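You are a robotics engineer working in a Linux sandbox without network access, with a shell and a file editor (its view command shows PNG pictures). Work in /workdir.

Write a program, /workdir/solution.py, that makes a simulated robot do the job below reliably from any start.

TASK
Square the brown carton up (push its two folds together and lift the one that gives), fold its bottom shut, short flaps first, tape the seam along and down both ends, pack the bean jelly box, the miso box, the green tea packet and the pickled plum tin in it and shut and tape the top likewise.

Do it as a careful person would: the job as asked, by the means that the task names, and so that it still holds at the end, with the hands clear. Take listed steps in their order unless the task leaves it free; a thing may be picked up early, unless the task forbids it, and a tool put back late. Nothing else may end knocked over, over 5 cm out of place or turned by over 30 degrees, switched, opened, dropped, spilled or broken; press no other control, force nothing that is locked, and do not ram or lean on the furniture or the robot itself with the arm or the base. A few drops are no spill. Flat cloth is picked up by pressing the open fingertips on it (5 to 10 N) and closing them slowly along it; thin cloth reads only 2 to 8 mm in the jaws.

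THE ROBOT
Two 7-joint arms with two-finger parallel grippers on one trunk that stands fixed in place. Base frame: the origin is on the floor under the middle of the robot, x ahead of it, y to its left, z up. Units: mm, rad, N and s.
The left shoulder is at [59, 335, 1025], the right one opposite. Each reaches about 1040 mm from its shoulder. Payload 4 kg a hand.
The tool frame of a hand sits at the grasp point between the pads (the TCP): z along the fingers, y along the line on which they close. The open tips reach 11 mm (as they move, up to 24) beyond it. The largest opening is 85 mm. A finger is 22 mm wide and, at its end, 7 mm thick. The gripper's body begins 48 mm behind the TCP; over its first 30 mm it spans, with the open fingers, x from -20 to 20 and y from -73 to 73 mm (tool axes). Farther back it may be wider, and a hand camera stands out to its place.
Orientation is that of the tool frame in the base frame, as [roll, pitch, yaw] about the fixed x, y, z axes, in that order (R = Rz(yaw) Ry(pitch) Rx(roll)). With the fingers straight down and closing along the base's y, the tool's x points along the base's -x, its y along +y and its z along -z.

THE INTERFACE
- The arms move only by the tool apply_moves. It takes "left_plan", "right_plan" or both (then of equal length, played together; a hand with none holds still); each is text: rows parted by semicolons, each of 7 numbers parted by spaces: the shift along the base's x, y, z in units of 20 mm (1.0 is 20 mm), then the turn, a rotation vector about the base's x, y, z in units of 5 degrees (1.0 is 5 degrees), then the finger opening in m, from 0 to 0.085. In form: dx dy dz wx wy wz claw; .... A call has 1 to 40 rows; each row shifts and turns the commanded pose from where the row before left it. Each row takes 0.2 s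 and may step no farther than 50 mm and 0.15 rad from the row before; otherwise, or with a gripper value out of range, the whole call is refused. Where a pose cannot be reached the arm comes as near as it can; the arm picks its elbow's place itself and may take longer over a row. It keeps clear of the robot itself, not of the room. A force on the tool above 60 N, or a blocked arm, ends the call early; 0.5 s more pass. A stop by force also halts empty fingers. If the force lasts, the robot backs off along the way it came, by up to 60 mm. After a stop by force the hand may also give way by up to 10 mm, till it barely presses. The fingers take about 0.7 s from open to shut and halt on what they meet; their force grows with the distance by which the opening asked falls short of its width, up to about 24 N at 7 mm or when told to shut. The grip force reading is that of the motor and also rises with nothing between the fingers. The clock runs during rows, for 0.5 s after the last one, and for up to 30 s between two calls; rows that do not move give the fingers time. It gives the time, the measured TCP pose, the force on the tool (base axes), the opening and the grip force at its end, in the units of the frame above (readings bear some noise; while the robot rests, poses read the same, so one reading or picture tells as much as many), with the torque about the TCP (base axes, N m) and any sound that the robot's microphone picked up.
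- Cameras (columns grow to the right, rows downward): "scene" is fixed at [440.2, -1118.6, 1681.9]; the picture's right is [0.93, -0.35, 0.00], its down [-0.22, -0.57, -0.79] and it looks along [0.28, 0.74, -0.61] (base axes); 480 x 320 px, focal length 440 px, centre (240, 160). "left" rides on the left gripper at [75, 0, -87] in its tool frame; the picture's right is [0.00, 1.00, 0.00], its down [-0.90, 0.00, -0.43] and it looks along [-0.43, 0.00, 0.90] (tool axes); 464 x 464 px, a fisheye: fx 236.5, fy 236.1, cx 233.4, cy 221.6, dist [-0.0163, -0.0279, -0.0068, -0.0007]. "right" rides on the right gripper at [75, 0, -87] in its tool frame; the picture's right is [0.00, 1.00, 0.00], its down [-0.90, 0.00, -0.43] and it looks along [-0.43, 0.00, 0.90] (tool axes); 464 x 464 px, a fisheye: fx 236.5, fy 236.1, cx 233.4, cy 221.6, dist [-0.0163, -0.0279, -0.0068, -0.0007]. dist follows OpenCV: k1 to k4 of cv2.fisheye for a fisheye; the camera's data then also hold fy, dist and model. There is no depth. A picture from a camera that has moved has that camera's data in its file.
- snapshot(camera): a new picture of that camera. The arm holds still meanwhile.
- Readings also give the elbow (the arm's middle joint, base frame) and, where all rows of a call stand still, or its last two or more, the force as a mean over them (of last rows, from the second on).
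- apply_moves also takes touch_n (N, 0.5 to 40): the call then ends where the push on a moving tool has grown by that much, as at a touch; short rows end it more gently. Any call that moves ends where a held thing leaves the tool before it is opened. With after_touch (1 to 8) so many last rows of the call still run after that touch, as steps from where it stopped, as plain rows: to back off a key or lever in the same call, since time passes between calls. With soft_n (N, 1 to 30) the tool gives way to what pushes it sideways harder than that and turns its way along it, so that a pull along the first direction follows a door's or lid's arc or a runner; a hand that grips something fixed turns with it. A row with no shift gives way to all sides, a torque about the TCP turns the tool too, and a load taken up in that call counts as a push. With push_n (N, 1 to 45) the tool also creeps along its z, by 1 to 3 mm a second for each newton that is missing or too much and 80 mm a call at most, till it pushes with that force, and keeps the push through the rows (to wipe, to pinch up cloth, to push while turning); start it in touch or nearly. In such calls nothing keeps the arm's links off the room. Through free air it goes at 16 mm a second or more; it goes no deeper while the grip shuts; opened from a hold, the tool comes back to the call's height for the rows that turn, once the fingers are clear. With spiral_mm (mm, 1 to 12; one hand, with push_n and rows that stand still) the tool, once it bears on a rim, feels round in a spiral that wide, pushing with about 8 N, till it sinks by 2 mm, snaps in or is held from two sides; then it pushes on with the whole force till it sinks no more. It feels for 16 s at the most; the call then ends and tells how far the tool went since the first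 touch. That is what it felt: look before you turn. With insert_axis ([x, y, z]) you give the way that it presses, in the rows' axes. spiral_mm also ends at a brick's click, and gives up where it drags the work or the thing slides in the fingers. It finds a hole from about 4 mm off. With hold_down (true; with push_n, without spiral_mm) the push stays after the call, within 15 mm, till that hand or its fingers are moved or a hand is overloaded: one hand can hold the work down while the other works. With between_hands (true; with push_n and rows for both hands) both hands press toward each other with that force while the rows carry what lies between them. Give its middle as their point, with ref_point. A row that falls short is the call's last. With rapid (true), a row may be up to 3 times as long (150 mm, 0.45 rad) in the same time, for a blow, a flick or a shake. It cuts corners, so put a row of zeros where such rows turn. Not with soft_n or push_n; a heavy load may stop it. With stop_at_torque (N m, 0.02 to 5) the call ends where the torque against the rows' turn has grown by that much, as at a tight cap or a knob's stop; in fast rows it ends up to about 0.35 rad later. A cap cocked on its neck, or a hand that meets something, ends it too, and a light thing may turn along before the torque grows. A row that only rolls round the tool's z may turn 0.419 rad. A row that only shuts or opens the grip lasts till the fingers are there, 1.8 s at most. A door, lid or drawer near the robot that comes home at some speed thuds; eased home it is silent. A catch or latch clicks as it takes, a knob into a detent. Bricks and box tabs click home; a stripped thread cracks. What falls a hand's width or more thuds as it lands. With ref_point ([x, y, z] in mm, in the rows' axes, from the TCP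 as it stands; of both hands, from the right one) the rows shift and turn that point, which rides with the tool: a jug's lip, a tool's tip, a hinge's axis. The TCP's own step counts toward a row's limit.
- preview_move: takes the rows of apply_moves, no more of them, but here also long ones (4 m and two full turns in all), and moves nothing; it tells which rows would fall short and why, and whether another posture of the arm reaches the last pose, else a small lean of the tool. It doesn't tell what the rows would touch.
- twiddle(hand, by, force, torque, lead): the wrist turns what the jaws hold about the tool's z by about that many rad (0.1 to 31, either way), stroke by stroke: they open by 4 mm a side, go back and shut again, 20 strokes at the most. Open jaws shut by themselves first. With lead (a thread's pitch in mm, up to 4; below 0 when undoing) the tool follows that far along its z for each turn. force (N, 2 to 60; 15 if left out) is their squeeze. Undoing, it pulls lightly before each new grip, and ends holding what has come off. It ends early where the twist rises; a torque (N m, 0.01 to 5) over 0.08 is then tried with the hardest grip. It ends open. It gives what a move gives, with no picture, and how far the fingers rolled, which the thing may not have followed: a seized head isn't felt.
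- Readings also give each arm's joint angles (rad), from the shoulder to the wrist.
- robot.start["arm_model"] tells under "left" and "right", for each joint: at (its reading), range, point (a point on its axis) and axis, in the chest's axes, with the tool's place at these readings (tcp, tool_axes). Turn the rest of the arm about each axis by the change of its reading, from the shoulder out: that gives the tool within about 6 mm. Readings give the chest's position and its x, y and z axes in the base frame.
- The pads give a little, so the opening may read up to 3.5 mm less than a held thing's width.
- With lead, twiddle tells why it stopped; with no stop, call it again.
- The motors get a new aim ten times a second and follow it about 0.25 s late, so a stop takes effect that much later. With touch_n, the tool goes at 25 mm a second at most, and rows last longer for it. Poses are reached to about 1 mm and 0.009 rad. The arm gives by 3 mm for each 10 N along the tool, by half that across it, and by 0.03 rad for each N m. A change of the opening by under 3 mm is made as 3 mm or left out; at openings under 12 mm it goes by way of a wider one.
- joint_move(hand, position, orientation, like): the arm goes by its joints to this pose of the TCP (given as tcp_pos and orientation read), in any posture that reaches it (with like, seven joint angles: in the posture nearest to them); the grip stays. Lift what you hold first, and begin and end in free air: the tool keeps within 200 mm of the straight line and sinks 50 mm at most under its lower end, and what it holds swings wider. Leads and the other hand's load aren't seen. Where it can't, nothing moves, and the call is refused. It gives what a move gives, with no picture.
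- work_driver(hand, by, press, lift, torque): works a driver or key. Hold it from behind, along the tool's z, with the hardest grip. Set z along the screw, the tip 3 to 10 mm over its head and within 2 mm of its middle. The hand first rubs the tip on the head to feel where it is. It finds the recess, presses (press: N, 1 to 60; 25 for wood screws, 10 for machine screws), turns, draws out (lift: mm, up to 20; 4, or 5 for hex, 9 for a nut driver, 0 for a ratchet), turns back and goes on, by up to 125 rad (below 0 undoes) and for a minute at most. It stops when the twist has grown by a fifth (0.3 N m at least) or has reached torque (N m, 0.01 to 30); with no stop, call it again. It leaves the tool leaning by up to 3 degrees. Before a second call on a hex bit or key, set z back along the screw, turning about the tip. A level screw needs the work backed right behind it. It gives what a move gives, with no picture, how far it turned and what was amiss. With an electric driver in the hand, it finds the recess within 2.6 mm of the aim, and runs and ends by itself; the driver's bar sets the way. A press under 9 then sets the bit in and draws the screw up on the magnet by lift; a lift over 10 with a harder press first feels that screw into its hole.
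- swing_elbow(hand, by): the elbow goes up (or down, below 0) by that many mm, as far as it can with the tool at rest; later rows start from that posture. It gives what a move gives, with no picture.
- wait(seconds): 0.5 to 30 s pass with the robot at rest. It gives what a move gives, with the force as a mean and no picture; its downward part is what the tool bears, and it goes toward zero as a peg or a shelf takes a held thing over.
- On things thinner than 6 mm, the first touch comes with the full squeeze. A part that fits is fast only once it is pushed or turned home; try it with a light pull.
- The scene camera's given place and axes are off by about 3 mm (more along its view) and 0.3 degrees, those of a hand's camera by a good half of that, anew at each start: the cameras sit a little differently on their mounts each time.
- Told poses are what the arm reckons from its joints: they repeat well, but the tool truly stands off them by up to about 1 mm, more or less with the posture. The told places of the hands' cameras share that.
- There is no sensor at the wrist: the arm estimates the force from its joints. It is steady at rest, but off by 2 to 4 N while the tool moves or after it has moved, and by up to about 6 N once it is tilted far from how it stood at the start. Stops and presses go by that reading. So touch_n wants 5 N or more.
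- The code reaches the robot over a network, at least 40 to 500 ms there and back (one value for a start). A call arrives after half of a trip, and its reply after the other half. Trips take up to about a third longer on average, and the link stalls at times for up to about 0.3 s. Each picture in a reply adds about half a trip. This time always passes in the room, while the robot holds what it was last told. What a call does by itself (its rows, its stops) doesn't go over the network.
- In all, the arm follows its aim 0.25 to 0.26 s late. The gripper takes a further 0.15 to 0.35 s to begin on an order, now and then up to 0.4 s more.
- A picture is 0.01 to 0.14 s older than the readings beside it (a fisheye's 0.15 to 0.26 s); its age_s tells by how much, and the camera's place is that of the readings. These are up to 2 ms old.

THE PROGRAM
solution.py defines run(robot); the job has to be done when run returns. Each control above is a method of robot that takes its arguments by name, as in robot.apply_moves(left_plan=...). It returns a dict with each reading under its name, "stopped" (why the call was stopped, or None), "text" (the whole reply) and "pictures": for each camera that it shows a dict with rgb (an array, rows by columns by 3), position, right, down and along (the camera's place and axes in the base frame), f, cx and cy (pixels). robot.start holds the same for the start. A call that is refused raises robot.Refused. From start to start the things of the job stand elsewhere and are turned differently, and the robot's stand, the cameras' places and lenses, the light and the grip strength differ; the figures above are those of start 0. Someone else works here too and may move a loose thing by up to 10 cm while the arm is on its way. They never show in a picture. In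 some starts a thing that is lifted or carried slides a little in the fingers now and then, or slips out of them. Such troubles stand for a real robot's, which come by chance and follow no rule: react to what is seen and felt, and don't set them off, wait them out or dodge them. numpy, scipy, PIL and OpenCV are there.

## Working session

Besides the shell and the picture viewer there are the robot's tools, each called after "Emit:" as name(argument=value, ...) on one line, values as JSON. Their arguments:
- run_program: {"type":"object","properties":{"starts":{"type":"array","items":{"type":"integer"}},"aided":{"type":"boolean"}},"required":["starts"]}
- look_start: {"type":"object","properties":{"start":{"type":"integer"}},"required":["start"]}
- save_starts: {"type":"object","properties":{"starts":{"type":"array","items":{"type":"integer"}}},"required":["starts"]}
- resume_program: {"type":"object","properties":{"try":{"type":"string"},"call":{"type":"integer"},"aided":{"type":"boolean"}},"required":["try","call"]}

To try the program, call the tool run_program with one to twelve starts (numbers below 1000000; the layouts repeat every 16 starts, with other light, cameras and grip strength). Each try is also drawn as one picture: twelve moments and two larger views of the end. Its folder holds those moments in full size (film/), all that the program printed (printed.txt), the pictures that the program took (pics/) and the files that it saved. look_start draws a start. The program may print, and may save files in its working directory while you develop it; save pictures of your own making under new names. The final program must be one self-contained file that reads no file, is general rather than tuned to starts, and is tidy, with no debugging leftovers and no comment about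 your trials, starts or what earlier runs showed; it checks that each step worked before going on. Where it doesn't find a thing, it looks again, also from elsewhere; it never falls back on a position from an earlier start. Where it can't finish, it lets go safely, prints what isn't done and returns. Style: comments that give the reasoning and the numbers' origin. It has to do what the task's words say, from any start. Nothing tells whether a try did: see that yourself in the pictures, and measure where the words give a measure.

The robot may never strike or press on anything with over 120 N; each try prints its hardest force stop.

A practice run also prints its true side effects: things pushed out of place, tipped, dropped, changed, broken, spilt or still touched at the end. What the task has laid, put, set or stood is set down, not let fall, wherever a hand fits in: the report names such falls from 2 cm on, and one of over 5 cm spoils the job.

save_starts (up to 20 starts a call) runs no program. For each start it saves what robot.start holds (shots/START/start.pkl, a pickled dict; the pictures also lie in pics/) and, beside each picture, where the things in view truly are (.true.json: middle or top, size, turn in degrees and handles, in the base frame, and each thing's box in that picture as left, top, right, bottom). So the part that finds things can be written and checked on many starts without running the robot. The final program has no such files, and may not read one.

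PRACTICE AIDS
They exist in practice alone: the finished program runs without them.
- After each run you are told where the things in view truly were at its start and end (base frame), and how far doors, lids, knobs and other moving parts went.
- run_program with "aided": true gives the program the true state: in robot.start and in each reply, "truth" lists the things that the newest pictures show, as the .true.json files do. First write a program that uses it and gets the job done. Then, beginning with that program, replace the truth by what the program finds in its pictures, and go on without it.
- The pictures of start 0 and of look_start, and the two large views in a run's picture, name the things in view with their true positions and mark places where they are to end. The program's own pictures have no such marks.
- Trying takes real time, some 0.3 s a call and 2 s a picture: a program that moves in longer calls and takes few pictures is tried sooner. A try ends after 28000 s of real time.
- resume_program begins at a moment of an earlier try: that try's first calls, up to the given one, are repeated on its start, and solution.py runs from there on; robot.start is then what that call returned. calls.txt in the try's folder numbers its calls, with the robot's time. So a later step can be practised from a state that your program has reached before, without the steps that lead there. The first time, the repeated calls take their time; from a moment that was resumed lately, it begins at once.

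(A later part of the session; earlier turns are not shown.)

```bash
cd /workdir && ls -la . src dev && wc -l src/*
```

```text
.:
total 132
drwxr-xr-x 10 agent agent  4096 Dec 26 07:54 .
drwxr-xr-x 22 root  root   4096 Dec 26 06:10 ..
drwxr-xr-x  2 agent agent  4096 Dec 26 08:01 __pycache__
drwxr-xr-x  3 agent agent  4096 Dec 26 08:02 dev
drwxr-xr-x  2 agent agent  4096 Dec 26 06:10 pics
drwxr-xr-x 25 agent agent  4096 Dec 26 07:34 runs
drwxr-xr-x 18 agent agent  4096 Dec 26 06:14 shots
-rw-r--r--  1 agent agent 84720 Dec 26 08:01 solution.py
drwxr-xr-x  2 agent agent  4096 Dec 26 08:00 src
drwxr-xr-x  3 agent agent  4096 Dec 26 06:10 start0
drwxr-xr-x  2 agent agent  4096 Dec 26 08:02 tmp

dev:
total 92
drwxr-xr-x  3 agent agent  4096 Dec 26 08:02 .
drwxr-xr-x 10 agent agent  4096 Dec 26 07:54 ..
-rw-r--r--  1 agent agent 20565 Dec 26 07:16 base.py
-rw-r--r--  1 agent agent  1641 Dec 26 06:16 base0.py
-rw-r--r--  1 agent agent  1178 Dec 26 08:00 build.py
-rw-r--r--  1 agent agent  2084 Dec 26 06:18 geo.py
-rw-r--r--  1 agent agent  1370 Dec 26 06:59 kin.py
-rwxr-xr-x  1 agent agent    60 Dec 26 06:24 last.sh
drwxr-xr-x  2 agent agent  4096 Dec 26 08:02 layouts
-rwxr-xr-x  1 agent agent   106 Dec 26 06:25 log.sh
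-rwxr-xr-x  1 agent agent   142 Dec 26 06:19 mk.sh
-rw-r--r--  1 agent agent  3175 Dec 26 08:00 mock.py
-rw-r--r--  1 agent agent  1050 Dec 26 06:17 mont.py
-rw-r--r--  1 agent agent 10185 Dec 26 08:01 overlay.py
-rw-r--r--  1 agent agent  1809 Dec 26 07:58 room.py
-rw-r--r--  1 agent agent   466 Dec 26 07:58 rooms.json

src:
total 92
drwxr-xr-x  2 agent agent  4096 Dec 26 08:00 .
drwxr-xr-x 10 agent agent  4096 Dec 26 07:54 ..
-rw-r--r--  1 agent agent  3962 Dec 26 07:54 10_geometry.py
-rw-r--r--  1 agent agent  8110 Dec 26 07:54 20_body.py
-rw-r--r--  1 agent agent  7111 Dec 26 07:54 30_things.py
-rw-r--r--  1 agent agent  9087 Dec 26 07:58 40_planner.py
-rw-r--r--  1 agent agent  6584 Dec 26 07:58 50_motion.py
-rw-r--r--  1 agent agent  3610 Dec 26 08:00 60_vision.py
-rw-r--r--  1 agent agent 20904 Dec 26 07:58 70_plans.py
-rw-r--r--  1 agent agent 15090 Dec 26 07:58 80_job.py
  131 src/10_geometry.py
  164 src/20_body.py
  152 src/30_things.py
  178 src/40_planner.py
  125 src/50_motion.py
   65 src/60_vision.py
  374 src/70_plans.py
  277 src/80_job.py
 1466 total
```

```bash
cd /workdir && cat src/10_geometry.py src/20_body.py src/30_things.py
```

```text
"""Squares a flat carton, shuts and tapes its bottom, packs it, and shuts and tapes its top.

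Every step looks (a model of the thing is fitted to the hands' pictures), plans (many ways
of holding the hands are tried against a model of the room and the robot), acts, and checks.
Lengths are in mm and angles in degrees, except for joint angles (rad).
"""
import copy
import itertools
import re

import cv2
import numpy as np
from scipy.spatial.distance import cdist
from scipy.spatial.transform import Rotation

X, Y, Z = np.eye(3)
HANDS = ("left", "right")
OTHER = {"left": "right", "right": "left"}
SIDE = {"left": 1, "right": -1}


class Trouble(Exception):
    """A step could not be planned, was stopped, or did not have its effect."""


# ---------------------------------------------------------------------------------------
# Geometry. All of it broadcasts, so that hundreds of candidates are handled at once.
# ---------------------------------------------------------------------------------------

def vec(*parts):
    return np.stack(np.broadcast_arrays(*parts), -1).astype(float)


def col(numbers):
    return np.asarray(numbers, float)[..., None]


def norm(v):
    return np.linalg.norm(v, axis=-1)


def unit(v):
    return v / col(norm(v))


def dot(a, b):
    return (a * b).sum(-1)


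def cosd(angle):
    return np.cos(np.radians(angle))


def sind(angle):
    return np.sin(np.radians(angle))


def heading(angle):
    return vec(cosd(angle), sind(angle), 0)


def bearing(v):
    return np.degrees(np.arctan2(v[..., 1], v[..., 0]))


def wrap(angle, period=360):
    return (angle + period / 2) % period - period / 2


def level(point, z=0.0):
    """The point at another height."""
    return vec(point[..., 0], point[..., 1], z)


def turn(axis, angle):
    """The matrix of a turn about a unit axis."""
    k = np.cross(np.eye(3), np.asarray(axis, float)[..., None, :])
    return np.eye(3) + col(col(sind(angle))) * k + col(col(1 - cosd(angle))) * (k @ k)


def apply(matrix, v):
    return (matrix @ col(v))[..., 0]


def flip(matrix):
    return np.swapaxes(matrix, -1, -2)


def frame(z, y):
    """Axes with this z, and y as near to the given one as can be."""
    z, y = np.broadcast_arrays(unit(z), y)
    y = unit(y - z * col(dot(y, z)))
    return np.stack([np.cross(y, z), y, z], -1)


def rotvec(matrix):
    return Rotation.from_matrix(matrix).as_rotvec()


def between(start, end, step, angle):
    """Poses (place, axes) from after start up to end, at most step mm and angle rad apart."""
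    shift, spin = end[0] - start[0], rotvec(end[1] @ flip(start[1]))
    return max(1, int(np.ceil(max(norm(shift).max() / step, norm(spin).max() / angle) - 1e-6))), \
        lambda t: (start[0] + shift * t, Rotation.from_rotvec(spin * t).as_matrix() @ start[1])


def solid(centre, axes, half):
    """A block as one row: centre, axes, half sizes."""
    return np.concatenate([centre, np.ravel(axes), half])[None]


def corners(solids):
    signs = np.array(list(itertools.product((-1, 1), repeat=3)))
    return solids[:, None, :3] + (signs * solids[:, None, 12:]) @ flip(solids[:, 3:12].reshape(-1, 3, 3))


def distance(points, solids):
    """How far each point is from the nearest block (below 0 inside one)."""
    solids = solids.astype(np.float32)
    axes = solids[:, 3:12].reshape(-1, 3, 3)
    flat = points.reshape(-1, 3).astype(np.float32).T
    over = [np.abs(axes[:, :, i] @ flat - dot(axes[:, :, i], solids[:, :3])[:, None]) - solids[:, 12 + i, None]
            for i in range(3)]
    outside = np.sqrt(sum(np.maximum(o, 0) ** 2 for o in over))
    inside = np.minimum(np.maximum(np.maximum(over[0], over[1]), over[2]), 0)
    return (outside + inside).min(0).reshape(points.shape[:-1])


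def distance_to_balls(points, balls):
    """How far each point is from the nearest ball (rows of x, y, z, radius)."""
    return (cdist(balls[:, :3], points.reshape(-1, 3)) - balls[:, 3:4]).min(0).reshape(points.shape[:-1])


# ---------------------------------------------------------------------------------------
# The robot's body, as balls: rows of x, y, z, radius, and the room that is wanted round it.
# ---------------------------------------------------------------------------------------

TIP_WIDTH, TIP_THICK = 22.0, 7.3
WRIST = 310.0               # from the wrist's centre to the TCP, by the arm model
REACH = (245.0, 728.0)      # from the shoulder to the wrist's centre, at the elbow's two limits


def tip_reach(gap):
    """How far the tips stand beyond the TCP: 11 mm when open, 23.5 when shut, on an arc."""
    return np.interp(gap, [0, 20, 40, 60, 85], [23.5, 23.3, 22, 18.5, 11])


# Tool frame. The camera's outer face (x = 96) and the box opposite (x = -52.5) were measured
# by touch, the rest in pictures of the hand.
HAND_BODY = np.array(
    [(0, y, -64, 19, 10) for y in (-18, 0, 18)]
    + [(0, 0, -102, 34, 14), (0, 0, -130, 38, 16), (0, 0, -165, 44, 20), (56, 0, -112, 17, 14)]
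    + [(x, y, z, 9, 10) for x, z in ((70, -90), (87, -91), (87, -107)) for y in (-12, 12)]
    + [(-42, y, z, 10.5, 10) for y in (-15, 15) for z in (-93, -110)]
    + [(x, y, -152, 24, 14) for x, y in ((58, -34), (58, 0), (58, 34), (28, -28), (28, 28))]
    + [(0, 0, z, 47, 25) for z in (-205, -250)], float)


def hand_balls(gap):
    """The hand at an opening. The tips' balls are mere points, as tips are meant to touch."""
    end, pad = tip_reach(gap), gap / 2 + TIP_THICK / 2
    crank = np.interp(gap, [0, 40, 60, 85], [39, 18, 8, -7])    # the linkage's first link, 32 mm long
    knuckle, knuckle_z = 30.6 + 31.7 * cosd(crank), -83.5 + 31.7 * sind(crank)
    joint, joint_z = gap / 2 + 25, end - 51
    finger = [(7.3, pad, end - 3.7, 0, 3.6), (7.3, pad, end - 15, 2, 3.6), (7.3, pad + 1, end - 28, 4, 3.6),
              (6, pad + 7, end - 40, 8, 5), (7, joint, joint_z, 7, 7),
              (7, (joint + knuckle) / 2, (joint_z + knuckle_z) / 2, 7, 8), (7, knuckle, knuckle_z, 7, 8)]
    both = [(sx * x, sy * y, z, r, room) for x, y, z, r, room in finger for sx in (-1, 1) for sy in (-1, 1)]
    return np.vstack([both, HAND_BODY])


# The links: (from joint, to joint, share of the way, radius, room). The elbow wants the most
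# room, since the robot picks its place itself and may differ a little from the plan.
LINKS = np.array([(1, 3, 0.4, 52, 25), (1, 3, 0.6, 48, 30), (1, 3, 0.8, 52, 40), (1, 3, 1.0, 64, 45),
                  (3, 5, 0.3, 50, 40), (3, 5, 0.55, 48, 35), (3, 5, 0.8, 48, 30), (3, 5, 1.0, 55, 30)])


class Arm:
    """One arm's kinematics, for many postures at once."""

    def __init__(self, start, hand):
        model = start["arm_model"][hand]
        chest = np.array(start["chest position"], float)
        axes = Rotation.from_matrix(np.array(start["chest axes"], float).T).as_matrix()
        self.at = np.array(model["at"])
        self.low, self.high = np.array(model["range"]).T
        self.points = np.array(model["point"]) @ axes.T + chest
        self.axes = unit(np.array(model["axis"]) @ axes.T)
        self.tcp = axes @ np.array(model["tcp"]) + chest
        self.tool = axes @ Rotation.from_matrix(np.array(model["tool_axes"]).T).as_matrix()
        self.shoulder = self.points[1]
        self.load = np.zeros((0, 5))    # what the hand holds, as balls in the tool frame

    def forward(self, q):
        """The TCP, the tool's axes, and a point on and the direction of each joint's axis."""
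        spins = turn(self.axes, np.degrees(q - self.at))
        spin, shift = np.tile(np.eye(3), (len(q), 1, 1)), np.zeros((len(q), 3))
        points, axes = np.empty((2, len(q), 7, 3))
        for i in range(7):
            points[:, i], axes[:, i] = spin @ self.points[i] + shift, spin @ self.axes[i]
            spin = spin @ spins[:, i]
            shift = points[:, i] - spin @ self.points[i]
        return spin @ self.tcp + shift, spin @ self.tool, points, axes

    def track(self, q, place, tool, rounds, damping=1e-4):
        """Goes to a pose with the least joint motion, as the robot does in its rows.

        Gives the postures, what is left of the error (mm; a rad counts as 300), and the joints' places.
        """
        for left in range(rounds, -1, -1):
            now, axes, points, joint_axes = self.forward(q)
            spin = tool @ flip(axes)
            skew = (spin - flip(spin))[:, [2, 0, 1], [1, 2, 0]] / 2
            angle = np.arctan2(norm(skew), (np.trace(spin, axis1=1, axis2=2) - 1) / 2)
            error = np.hstack([(place - now) / 1000, 0.3 * skew * col(angle / (norm(skew) + 1e-9))])
            if not left:
                return q, norm(error) * 1000, points
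            jac = np.concatenate([np.cross(joint_axes, now[:, None] - points) / 1000, joint_axes * 0.3], 2)
            step = apply(jac, np.linalg.solve(flip(jac) @ jac + damping * np.eye(6), col(error))[..., 0])
            q = q + step * np.minimum(1, 0.6 / (np.abs(step).max(1, keepdims=True) + 1e-9))

    def stretch(self, place, tool):
        """How well a pose lies within reach: 1 is comfortable, 0 is at the limit."""
        span = norm(place - WRIST * tool[..., 2] - self.shoulder)
        return np.minimum((REACH[1] - span) / 30, (span - REACH[0]) / 40)

    def ease(self, q):
        """The same for the joints' limits and for the wrist's singular, straight posture."""
        limits = np.delete(np.minimum(q - self.low, self.high - q), 3, 1) / (0.4, 0.3, 0.4, 0.4, 0.2, 0.5)
        return np.minimum(limits.min(1), np.minimum(np.abs(q[:, 5]) / 0.3, q[:, 1] / 0.15))

    def hand(self, gap):
        return np.vstack([hand_balls(gap), self.load])

    @staticmethod
    def links(points):
        a, b = LINKS[:, :2].astype(int).T
        return points[:, a] + (points[:, b] - points[:, a]) * LINKS[:, 2:3]

    def body(self, q, gap):
        """The centres of all balls for each posture (links first), and their radius and room."""
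        place, tool, points, _ = self.forward(q)
        hand = self.hand(gap)
        centres = np.concatenate([self.links(points), place[:, None] + hand[:, :3] @ flip(tool)], 1)
        return centres, np.vstack([LINKS[:, 3:], hand[:, 3:]])


def aim(azimuth, lean, roll=0):
    """Tool axes for a hand that leans from upright toward an azimuth.

    With no roll the fingers close along a level line and the camera is on the upper side.
    """
    upright = np.column_stack([-X, Y, -Z])
    return turn(Z, azimuth) @ turn(Y, lean) @ upright @ turn(Z, roll)


def touch(point, tool, gap, toward, finger=0):
    """The pose in which the tips, going toward a direction, first meet something at a point.

    finger is +1 or -1 for the one finger on that side of the tool's y, or 0 for both.
    Within 5 degrees of flat, the middle of an edge counts instead of its corner.
    """
    lead = np.clip(12 * apply(flip(tool), toward), -1, 1)
    middle = finger * (gap + TIP_THICK) / 2
    half = np.where(finger == 0, gap / 2 + TIP_THICK, TIP_THICK / 2)
    corner = vec(lead[..., 0] * TIP_WIDTH / 2, middle + lead[..., 1] * half, tip_reach(gap))
    return Pose(point - apply(tool, corner), tool, gap)


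class Pose:
    """A hand's place, axes and opening.

    press is added to the place only when the move is made: the arm is springy (about
    0.75 mm for each N), so aiming past a surface sets the force on it.
    """

    def __init__(self, place, tool, gap, press=np.zeros(3)):
        self.place, self.tool, self.gap, self.press = place, tool, gap, press

    def __add__(self, shift):
        return Pose(self.place + shift, self.tool, self.gap, self.press)

    def pressing(self, press):
        return Pose(self.place, self.tool, self.gap, press)

    def opened(self, gap):
        return Pose(self.place, self.tool, gap, self.press)

    def back(self, length):
        """Drawn back along the fingers."""
        return self + self.tool[..., 2] * -length

    def carried(self, spin, start, end):
        """Moved with a thing that turns by spin while its point start goes to end."""
        return Pose(end + apply(spin, self.place - start), spin @ self.tool, self.gap, apply(spin, self.press))


# ---------------------------------------------------------------------------------------
# The things of the job. Their sizes are the makers' and were checked in pictures.
# ---------------------------------------------------------------------------------------

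TABLE = 740.0
LONG, WIDE, HIGH, FLAP, CARD = 220.0, 150.0, 101.0, 76.0, 3.2   # the carton, inside; its flaps; its card
SUNK = 4.0      # the short flaps' creases lie this much lower, so that the long flaps shut over them
SLOT = 3.0      # what is cut away at each side of a flap


class Carton:
    """Its axes run along the long walls, across them, and toward the end whose flaps are flaps[1].

    Walls 0 to 3 face -across, +along, +across and -along. skew is the angle between a long
    and a short wall (2 when flat, 90 when square); a flap is at 0 when open and 90 when shut.
    """

    def __init__(self, centre, axes, skew, flaps=None):
        self.centre, self.axes, self.skew = centre, axes, skew
        self.flaps = np.zeros((2, 4)) if flaps is None else flaps

    def but(self, **changes):
        other = copy.copy(self)
        other.__dict__.update(changes)
        return other

    def folded(self, walls, angle):
        """With the upper flaps of these walls at that angle."""
        flaps = self.flaps.copy()
        flaps[1, walls] = angle
        return self.but(flaps=flaps)

    def wall(self, i):
        """The middle of a wall's inner face, its outward direction, and half its length and height."""
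        along, across, _ = self.axes.T
        sign = 1 if i in (1, 2) else -1
        if i % 2:
            out = along * sind(self.skew) + across * cosd(self.skew)
            return self.centre + sign * along * LONG / 2, sign * out, WIDE / 2, HIGH / 2 - SUNK
        short = across * sind(self.skew) - along * cosd(self.skew)
        return self.centre + sign * short * WIDE / 2, sign * across, LONG / 2, HIGH / 2

    def flap(self, i, end=1):
        """The middle of a flap's crease, the direction to its tip, and the way its outer face looks."""
        middle, out, _, height = self.wall(i)
        up, angle = self.axes[:, 2] * (2 * end - 1), self.flaps[end, i]
        return middle + up * height, up * cosd(angle) - out * sind(angle), out * cosd(angle) + up * sind(angle)

    def on_flap(self, i, radius, shift):
        """A point on an upper flap's outer face, radius from its crease, and the way into that face."""
        crease, tip, out = self.flap(i)
        return crease + col(radius) * tip + CARD * out + shift, -out

    def solids(self):
        """For each wall: the wall, its flaps[0] and its flaps[1]."""
        plates = []
        for i in range(4):
            middle, out, length, height = self.wall(i)
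            plates.append(solid(middle + out * CARD / 2, frame(out, self.axes[:, 2]), (length, height, CARD / 2)))
            for end in (0, 1):
                crease, tip, out = self.flap(i, end)
                plates.append(solid(crease + tip * FLAP / 2 + out * CARD / 2, frame(out, tip),
                                    (length - SLOT, FLAP / 2, CARD / 2)))
        return np.vstack(plates)

    def resting(self):
        return self.but(centre=self.centre + Z * (TABLE - corners(self.solids())[..., 2].min()))

    def turned(self, spin, centre):
        return self.but(centre=centre, axes=spin @ self.axes)

    def facing(self, yaw):
        """The same standing carton, named so that flaps[1] are the upper ones and along is nearest to yaw."""
        along, across, up = self.axes.T
        flaps, skew = self.flaps, self.skew
        if up[2] < 0:
            across, up, flaps, skew = -across, -up, flaps[::-1, [2, 1, 0, 3]], 180 - skew
        if along @ heading(yaw) < 0:
            along, across, flaps = -along, -across, flaps[:, [2, 3, 0, 1]]
        return Carton(self.centre, np.column_stack([along, across, up]), skew, flaps)


class Thing:
    """A rigid thing: blocks in its own frame, and where that frame is."""

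    def __init__(self, blocks, centre, axes):
        self.blocks, self.centre, self.axes = blocks, centre, axes

    def solids(self, grow=0.0):
        return np.vstack([solid(self.centre + self.axes @ b[:3], self.axes @ b[3:12].reshape(3, 3), b[12:] + grow)
                          for b in self.blocks])

    def turned(self, spin, centre):
        return Thing(self.blocks, centre, spin @ self.axes)


def block(size, centre=(0, 0, 0), yaw=0):
    return solid(np.array(centre, float), turn(Z, yaw), np.array(size, float) / 2)


def drum(diameter, height, centre=(0, 0, 0)):
    """An upright cylinder, as an octagon."""
    return np.vstack([block((diameter, diameter * 0.414, height), centre, yaw) for yaw in (0, 45, 90, 135)])


TRAY, TRAY_FLOOR = (200, 240, 14), 4.0
GOODS = {"miso box": (70, 52, 40), "green tea packet": (75, 48, 36),
         "bean jelly box": (110, 38, 28), "pickled plum tin": (52, 52, 43)}


def goods(name, centre, yaw):
    size = GOODS[name]
    return Thing(drum(size[0], size[2]) if "tin" in name else block(size), centre, turn(Z, yaw))


# The tape gun's frame: x from the handle to the head, z up as it lies on its side, 29 mm above the table.
GUN_HEIGHT, HANDLE_Y = 29.0, -18.0
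ROLL, ROLL_RADIUS = np.array([38.0, 9.0, 0.0]), 54.0
ROLLER, ROLLER_RADIUS = np.array([142.0, -50.5, 0.0]), 12.0
GUN_BLOCKS = np.vstack([block((130, 22, 34), (-88, HANDLE_Y, 0)), drum(2 * ROLL_RADIUS, 58, ROLL),
                        block((76, 44, 58), (118, -40, 0), -10)])
GUN_BALLS = np.array(
    [(x, HANDLE_Y, 0, 17, 15) for x in (-138, -108, -78)]
    + [(*(ROLL + heading(a) * (ROLL_RADIUS - 14))[:2], z, 14, 6) for a in range(0, 360, 40) for z in (-15, 15)]
    + [(*ROLLER[:2], z, ROLLER_RADIUS - 4, 4) for z in (-22, 0, 22)]
    + [(x, y, z, r, 3) for x, y, r in ((129, -26, 1), (105, -30, 8)) for z in (-22, 22)], float)


def held(balls, thing, place, tool):
    """A thing's balls in the frame of the tool that holds it."""
    return np.hstack([(thing.centre + balls[:, :3] @ thing.axes.T - place) @ tool, balls[:, 3:]])


class Room:
    """The table by its front left corner, where it meets the side wall, and the way into its depth."""

    def __init__(self, corner, yaw):
        self.corner, self.yaw = level(corner, TABLE), yaw
        self.deep, self.leftward = heading(yaw), heading(yaw + 90)
        at = lambda depth, left, z: self.corner + self.deep * depth + self.leftward * left + Z * z
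        self.table = block((1000, 2000, 200), at(500, -1000, -100), yaw)
        self.rest = np.vstack([
            block((5000, 400, 3000), at(0, 190, 0), yaw),           # the wall, taken 10 mm nearer
            block((560, 2000, 640), at(720, -1000, 0), yaw),        # the instruction card and all behind it
            block((170, 380, 80), at(385, -230, 0), yaw),           # the cloth behind the tray
            block((320, 910, 200), (0, 0, TABLE - 100)),            # the robot's stand and its arms' feet
            block((100, 110, 700), (59, 332, TABLE)), block((100, 110, 700), (59, -332, TABLE))])

    def depth(self, points):
        return (points - self.corner) @ self.deep
```

```bash
cd /workdir && cat src/40_planner.py src/50_motion.py src/60_vision.py
```

```text
# ---------------------------------------------------------------------------------------
# Planning. A score of 1 means that every ball has the room it wants, 0 that one touches.
# ---------------------------------------------------------------------------------------

GOOD, PASSABLE = 0.7, 0.3


class Plan:
    """Many candidate ways for one or both hands through the same stages, of which one is chosen."""

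    def __init__(self, count, seed=0):
        self.count, self.random = count, np.random.default_rng(seed)
        self.stages, self.solids, self.ways, self.cost = [], [], {}, {}
        self.busy = ()      # hands that are at work already, and so must go on from their present posture
        self.score, self.merit, self.best, self.joints, self.why = -1.0, -9.0, {}, {}, ""

    def some(self, low, high):
        return self.random.uniform(low, high, self.count)

    def any(self, *choices):
        return self.random.choice(choices, self.count)

    def add(self, stage, solids, **poses):
        """Appends a pose for each hand (one left out stays), with poses between for the checks."""
        full = lambda a, *shape: np.broadcast_to(a, (self.count, *shape))
        poses = {h: Pose(full(p.place, 3), full(p.tool, 3, 3), p.gap, full(p.press, 3)) for h, p in poses.items()}
        poses = {**{h: way[-1] for h, way in self.ways.items()}, **poses}
        lines = {h: between((way[-1].place, way[-1].tool), (poses[h].place, poses[h].tool), 32, 0.3)
                 for h, way in self.ways.items()}
        parts = max([n for n, _ in lines.values()], default=1)
        for k in range(1, parts + 1):
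            for hand, pose in poses.items():
                self.ways.setdefault(hand, []).append(Pose(*lines[hand][1](k / parts), pose.gap) if k < parts else pose)
            self.stages.append(stage if k == parts else None)
            self.solids.append(solids)

    def poses(self, *stages):
        """The chosen poses of these stages, for each hand."""
        return {h: [Pose(p.place[self.best[h]] + p.press[self.best[h]], p.tool[self.best[h]], p.gap)
                    for p, stage in zip(way, self.stages) if stage in stages] for h, way in self.ways.items()}

    def placed(self, arm, hand, k, which):
        """The hand's balls at the kth pose of some candidates: centres, radius and room."""
        pose, balls = self.ways[hand][k], arm.hand(self.ways[hand][k].gap)
        return pose.place[which, None] + balls[:, :3] @ flip(pose.tool[which]), balls[:, 3], balls[:, 4]

    def shortlist(self, arm, hand, now, still):
        """One hand's best (merit, score, candidate, postures); still is the resting arm's balls, if any."""
        def room(k, centres, radius, wanted):
            free = distance(centres, self.solids[k])
            if still is not None:
                free = np.minimum(free, distance_to_balls(centres, still) - 8)
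            return ((free - radius) / wanted).min(1)

        way, cost = self.ways[hand], self.cost.get(hand, 0) + np.zeros(self.count)
        score = np.minimum(1, np.min([arm.stretch(p.place + p.press, p.tool) for p in way], 0))
        self.why = "out of the %s arm's reach" % hand
        for k in range(len(way)):
            alive = np.flatnonzero(score > 0.05)
            if not len(alive):
                return []
            self.why = "no room for the %s hand" % hand
            score[alive] = np.minimum(score[alive], room(k, *self.placed(arm, hand, k, alive)))
        top = np.argsort(cost - score)[:min(40, (score > 0.05).sum())]

        # Postures for the first pose: from the present one, and from seeds all over the joints' ranges.
        top = top[score[top] > 0.05]
        if not len(top):
            return []
        seeds = 1 if hand in self.busy else max(20, 120 // len(top))
        which = np.repeat(top, seeds)
        q = self.random.uniform(arm.low, arm.high, (len(which), 7))
        q[:, 0], q[:, 1] = q[:, 0] * 0.6, np.abs(q[:, 1]) * 0.7
        for k in range(min(seeds, 5)):
            q[k::seeds] = now + self.random.normal(0, 0.15 * k, (len(top), 7))
        q = wrap(arm.track(q, way[0].place[which], way[0].tool[which], 22, 1e-3)[0], 2 * np.pi)
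        score, path = score[which], np.zeros((len(which), 0, 7))
        self.why = "no posture for the %s arm" % hand
        for k, pose in enumerate(way):
            q, error, points = arm.track(q, pose.place[which], pose.tool[which], 3)
            links = arm.links(points)
            own = norm(links[:, :3, None] - self.placed(arm, hand, k, which)[0][:, None, ::3]).min((1, 2))
            score = np.min([score, 2 - error / 2, arm.ease(q), (own - 75) / 40,
                            room(k, links, LINKS[:, 3], LINKS[:, 4])], 0)
            alive = score > 0.05
            if not alive.any():
                return []
            q, which, score, path = q[alive], which[alive], score[alive], np.hstack([path, q[:, None]])[alive]
        merit = score - cost[which] - 0.06 * np.abs(path[:, 0] - now).max(1)
        chosen = []
        for i in np.argsort(-merit):
            if len(chosen) < 60 and sum(c[2] == which[i] for c in chosen) < 3:
                chosen.append((merit[i], score[i], which[i], path[i]))
        return chosen

    def choose(self, bot):
        hands = list(self.ways)
        still = bot.balls(OTHER[hands[0]]) if len(hands) == 1 else None
        lists = []
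        for hand in hands:
            lists.append(self.shortlist(bot.arms[hand], hand, bot.joints(hand), still))
            if not lists[-1]:
                return self
        bodies = {}

        def body(hand, entry):
            if id(entry) not in bodies:
                bodies[id(entry)] = [bot.arms[hand].body(q[None], pose.gap) for q, pose in zip(entry[3], self.ways[hand])]
            return bodies[id(entry)]

        def apart(a, b):
            # The robot itself refuses to bring its two arms nearer than about 8 mm.
            return min(((cdist(p[0], q[0]) - s[:, :1] - t[:, 0] - 8) / np.maximum(s[:, 1:], t[:, 1])).min()
                       for (p, s), (q, t) in zip(body(hands[0], a), body(hands[1], b)))

        # Sets in the order of their own merit, till none can beat the best in spite of the room between the arms.
        for entries in sorted(itertools.product(*lists), key=lambda es: -np.mean([e[0] for e in es]))[:900]:
            merit, score = np.mean([e[0] for e in entries]), min(e[1] for e in entries)
            if merit <= self.merit:
                break
            score = min(score, apart(*entries)) if len(hands) == 2 else score
            merit += score - np.mean([e[1] for e in entries])
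            if merit > self.merit:
                self.merit, self.score, self.why = merit, score, "too little room"
                self.best = {h: e[2] for h, e in zip(hands, entries)}
                self.joints = {h: e[3] for h, e in zip(hands, entries)}
        return self


def best_plan(bot, what, plans, enough=GOOD):
    """The first of these plans that is good, or else the best."""
    best = None
    for plan in plans:
        plan.choose(bot)
        if best is None or plan.score > best.score:
            best = plan
        if plan.score >= enough:
            break
    if best is None or best.score < PASSABLE:
        raise Trouble("no way to %s (%s)" % (what, best.why if best else "no place for it"))
    return best


def find_route(arm, start, goal, gap, solids, other):
    """Postures from start to goal between which the joints can turn evenly, clear of everything."""
    def clearance(q):
        centres, sizes = arm.body(q, gap)
        free = np.minimum(distance(centres, solids), distance_to_balls(centres, other)) - sizes[:, 0]
        own = norm(centres[:, :3, None] - centres[:, None, len(LINKS)::3]).min((1, 2)) - 75
        return np.minimum(free.min(1), own)

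    ends = clearance(np.array([start, goal]))

    def free(a, b):
        q = np.linspace(a, b, int(np.abs(b - a).max() / 0.05) + 2)
        # 30 mm all round, but near either end no more than there is at that end.
        wanted = np.min([np.full(len(q), 30.0)] + [room - 4 + 40 * norm(q - end) for room, end in zip(ends, (start, goal))], 0)
        return (clearance(q[::4]) > wanted[::4]).all() and (clearance(q) > wanted).all()

    if free(start, goal):
        return [start, goal]
    random = np.random.default_rng(0)
    via = start + (goal - start) * random.uniform(0, 1, (1500, 1))
    via = np.clip(via + random.normal(0, 1, (1500, 7)) * random.uniform(0.1, 0.9, (1500, 1)), arm.low + 0.15, arm.high - 0.15)
    via = via[(clearance(via) > 40) & (via[:, 1] > 0)]
    from_start, to_goal = [], []
    for q in via[np.argsort(norm(via - start) + norm(via - goal))][:400]:
        first, last = free(start, q), free(q, goal)
        if first and last:
            return [start, q, goal]
        from_start += [q] * bool(first)
        to_goal += [q] * bool(last)
    for a, b in sorted(itertools.product(from_start, to_goal), key=lambda pair: norm(pair[0] - pair[1]))[:400]:
        if free(a, b):
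            return [start, a, b, goal]
    return None


# ---------------------------------------------------------------------------------------
# Moving
# ---------------------------------------------------------------------------------------

class Bot:
    """The robot, with its last readings and the poses that its hands were last told."""

    def __init__(self, robot):
        self.robot, self.last, self.heard = robot, robot.start, ""
        self.carrying = set()
        self.arms = {h: Arm(robot.start, h) for h in HANDS}
        self.told = {h: Pose(self.place(h), self.tool(h), min(85.0, self.gap(h))) for h in HANDS}

    def place(self, hand):
        return np.array(self.last[hand + "_tcp_pos"], float)

    def tool(self, hand):
        return Rotation.from_euler("xyz", self.last[hand + "_orientation"]).as_matrix()

    def gap(self, hand):
        return float(self.last[hand + "_finger_gap"])

    def force(self, hand):
        return np.array(self.last[hand + "_force"], float)

    def joints(self, hand):
        return np.array(self.last[hand + "_joint angles"], float)

    def balls(self, hand):
        centres, sizes = self.arms[hand].body(self.joints(hand)[None], self.gap(hand))
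        return np.hstack([centres[0], sizes[:, :1]])

    def call(self, control, **arguments):
        self.last = getattr(self.robot, control)(**arguments)
        self.heard += " ".join(re.findall(r"heard:.*", self.last["text"]))

    def go(self, ways, step=20.0, angle=0.1, **options):
        """Takes the hands through lists of poses together, in rows of at most step mm and angle rad.

        Tells whether a touch that was asked for ended the move; any other stop is Trouble.
        """
        rows, last = {h: [] for h in ways}, {h: self.told[h] for h in ways}
        for poses in zip(*ways.values()):
            poses = dict(zip(ways, poses))
            lines = {h: between((last[h].place, last[h].tool), (p.place, p.tool), step, angle) for h, p in poses.items()}
            parts = max(n for n, _ in lines.values())
            for hand, pose in poses.items():
                rows[hand] += [Pose(*lines[hand][1](k / parts), pose.gap) for k in range(1, parts + 1)]
            last = poses
        for _ in range(30):
            self.call("apply_moves", **{h + "_plan": self.write(h, rows[h][:40]) for h in ways}, **options)
            text, done = self.last["text"], 40
            if self.last["stopped"] or re.search("out of reach|fell short", text):
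                # After a stop the robot goes on from where the hands are.
                for hand in ways:
                    self.told[hand] = Pose(self.place(hand), self.tool(hand), self.told[hand].gap)
                if "as much as was asked" in text:
                    return True
                # Card that leaves two open tips is taken for a lost load and ends the call: go on.
                row = re.search(r"stopped in row (\d+) \((\w+) hand\): the held thing left", text)
                if not row or row.group(2) in self.carrying:
                    raise Trouble("a move was stopped: %s" % (self.last["stopped"] or "out of reach"))
                done = min(int(row.group(1)), len(rows[hand]) - 1)
            rows = {h: rows[h][done:] for h in ways}
            if not any(rows.values()):
                return False
        raise Trouble("a move was stopped again and again")

    def write(self, hand, poses):
        """Poses as the text of rows, in the interface's units, within its limits of 50 mm and 0.15 rad."""
        rows = []
        for pose in poses:
            told = self.told[hand]
            shift, spin = pose.place - told.place, rotvec(pose.tool @ told.tool.T)
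            shift, spin = shift * min(1, 49 / (norm(shift) + 1e-9)), spin * min(1, 0.148 / (norm(spin) + 1e-9))
            rows.append(" ".join("%.5f" % n for n in (*shift / 20, *np.degrees(spin) / 5, pose.gap / 1000)))
            self.told[hand] = Pose(told.place + shift, Rotation.from_rotvec(spin).as_matrix() @ told.tool, pose.gap)
        return ";".join(rows)

    def play(self, plan, *stages, shift=None, gap=None, **options):
        """Plays stages of a plan; if given, with a correction to each hand's places or with another opening."""
        ways = {h: [(p if gap is None else p.opened(gap)) + (shift or {}).get(h, 0) for p in way]
                for h, way in plan.poses(*stages).items()}
        return self.go(ways, **options)

    def grip(self, **gaps):
        self.go({h: [self.told[h].opened(gap)] for h, gap in gaps.items()})

    def begin(self, plan, solids):
        """Brings the hands to a plan's first poses, in the postures that it needs."""
        first = {h: way[0] for h, way in plan.poses(plan.stages[0]).items() if h not in plan.busy}
        gaps = {h: p.gap for h, p in first.items() if abs(p.gap - self.told[h].gap) > 3}
        if gaps:
            self.grip(**gaps)
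        for order in itertools.permutations(first):
            routes, bodies = {}, {h: self.balls(h) for h in HANDS}
            for hand in order:
                arm, goal, gap = self.arms[hand], plan.joints[hand][0], self.gap(hand)
                routes[hand] = find_route(arm, self.joints(hand), goal, gap, solids, bodies[OTHER[hand]])
                if routes[hand] is None:
                    break
                centres, sizes = arm.body(goal[None], gap)
                bodies[hand] = np.hstack([centres[0], sizes[:, :1]])
            else:
                for hand in order:
                    self.travel(hand, routes[hand], first[hand])
                return
        raise Trouble("no free way for the arms")

    def travel(self, hand, route, end):
        # joint_move finds no way through large changes of posture, so it gets them piece by piece.
        for start, goal in zip(route, route[1:]):
            parts = max(1, int(np.ceil(np.abs(goal - start).max() / 0.9)))
            for q in np.linspace(start, goal, parts + 1)[1:]:
                place, tool = (a[0] for a in self.arms[hand].forward(q[None])[:2])
                if np.allclose(q, route[-1]):
                    place, tool = end.place, end.tool
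                self.call("joint_move", hand=hand, position=place.tolist(), like=q.tolist(),
                          orientation=Rotation.from_matrix(tool).as_euler("xyz").tolist())
                if self.last["stopped"]:
                    self.told[hand] = Pose(self.place(hand), self.tool(hand), self.told[hand].gap)
                    raise Trouble("an arm was stopped on its way: %s" % self.last["stopped"])
                self.told[hand] = Pose(place, tool, self.told[hand].gap)


# ---------------------------------------------------------------------------------------
# Seeing
# ---------------------------------------------------------------------------------------

class View:
    """A picture, its camera, and which of its pixels don't show the robot."""

    def __init__(self, picture, robot_balls):
        self.rgb = np.asarray(picture["rgb"])[..., :3].astype(np.float32)
        self.place = np.array(picture["position"], float)
        self.axes = np.column_stack([picture[k] for k in ("right", "down", "along")]).astype(float)
        self.focal = np.array([picture["f"], picture.get("fy", picture["f"])])
        self.middle = np.array([picture["cx"], picture["cy"]])
        self.dist = np.array(picture["dist"]) if picture.get("model") == "fisheye" else None
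        self.balls = robot_balls

    def project(self, points):
        """The pixels of points, and which of them lie in the picture."""
        local = (points - self.place) @ self.axes
        if self.dist is None:
            plane, ahead = local[..., :2] / np.maximum(local[..., 2:], 1), local[..., 2] > 1
        else:
            off = norm(local[..., :2]) + 1e-9
            angle = np.arctan2(off, local[..., 2])
            bent = angle * (1 + np.polyval(np.append(self.dist[::-1], 0), angle ** 2))
            plane, ahead = local[..., :2] * col(bent / off), angle < 1.06    # beyond, the lens's rim is dark
        pixels = self.middle + self.focal * plane
        return pixels, ahead & (pixels > 1).all(-1) & (pixels < np.array(self.rgb.shape[1::-1]) - 2).all(-1)

    def sample(self, image, pixels):
        flat = pixels.reshape(-1, 2).astype(np.float32)
        padded = np.resize(flat, (len(flat) // 1000 + 1, 1000, 2))      # remap takes no very long rows
        values = cv2.remap(image, padded, None, cv2.INTER_LINEAR, borderMode=cv2.BORDER_REPLICATE)
        return values.reshape(-1, *image.shape[2:])[:len(flat)].reshape(*pixels.shape[:-1], *image.shape[2:])


def find_room(views):
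    """The table's front edge and its end at the side wall.

    The wood is a warmer colour than floor and wall, so in a view from above the two lines are
    those, square to each other, across which the warmth rises the most.
    """
    step, best = 5, (0, None)
    grid = vec(*np.meshgrid(np.arange(-300, 1500, step), np.arange(-1200, 1200, step), indexing="ij"), TABLE)
    rise, count = 0, 0
    for view in views:
        pixels, seen = view.project(grid)
        colour = cv2.GaussianBlur(view.sample(view.rgb, pixels), (0, 0), 1) + 8
        seen = cv2.erode(seen.astype(np.uint8), np.ones((7, 7)))
        warmth = np.clip(np.log(colour[..., 0] / colour[..., 2]), 0.2, 0.65)
        rise, count = rise + np.stack(np.gradient(warmth), -1) * col(seen), count + seen
    rise = (rise / col(np.maximum(count, 1))).astype(np.float32)
    depth, left = np.meshgrid(np.arange(300, 1250, step), np.arange(-800, 900, step), indexing="ij")
    for yaw in np.arange(-60, 60.1, 1.0):
        deep, leftward = heading(yaw)[:2], heading(yaw + 90)[:2]
        cells = (col(depth) * deep + col(left) * leftward - grid[0, 0, :2]) / step
        turned = cv2.remap(rise, cells[..., ::-1].astype(np.float32), None, cv2.INTER_LINEAR)
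        front = np.clip(turned @ deep, -0.03, 0.03)[:80].sum(1)
        row = front.argmax()
        wall = np.clip(-turned @ leftward, -0.03, 0.03)[row:row + 150, 200:].sum(0)
        if front[row] + wall.max() > best[0]:
            best = front[row] + wall.max(), Room(heading(yaw) * depth[row, 0] + heading(yaw + 90) * left[0, 200 + wall.argmax()], yaw)
    return best[1]
```

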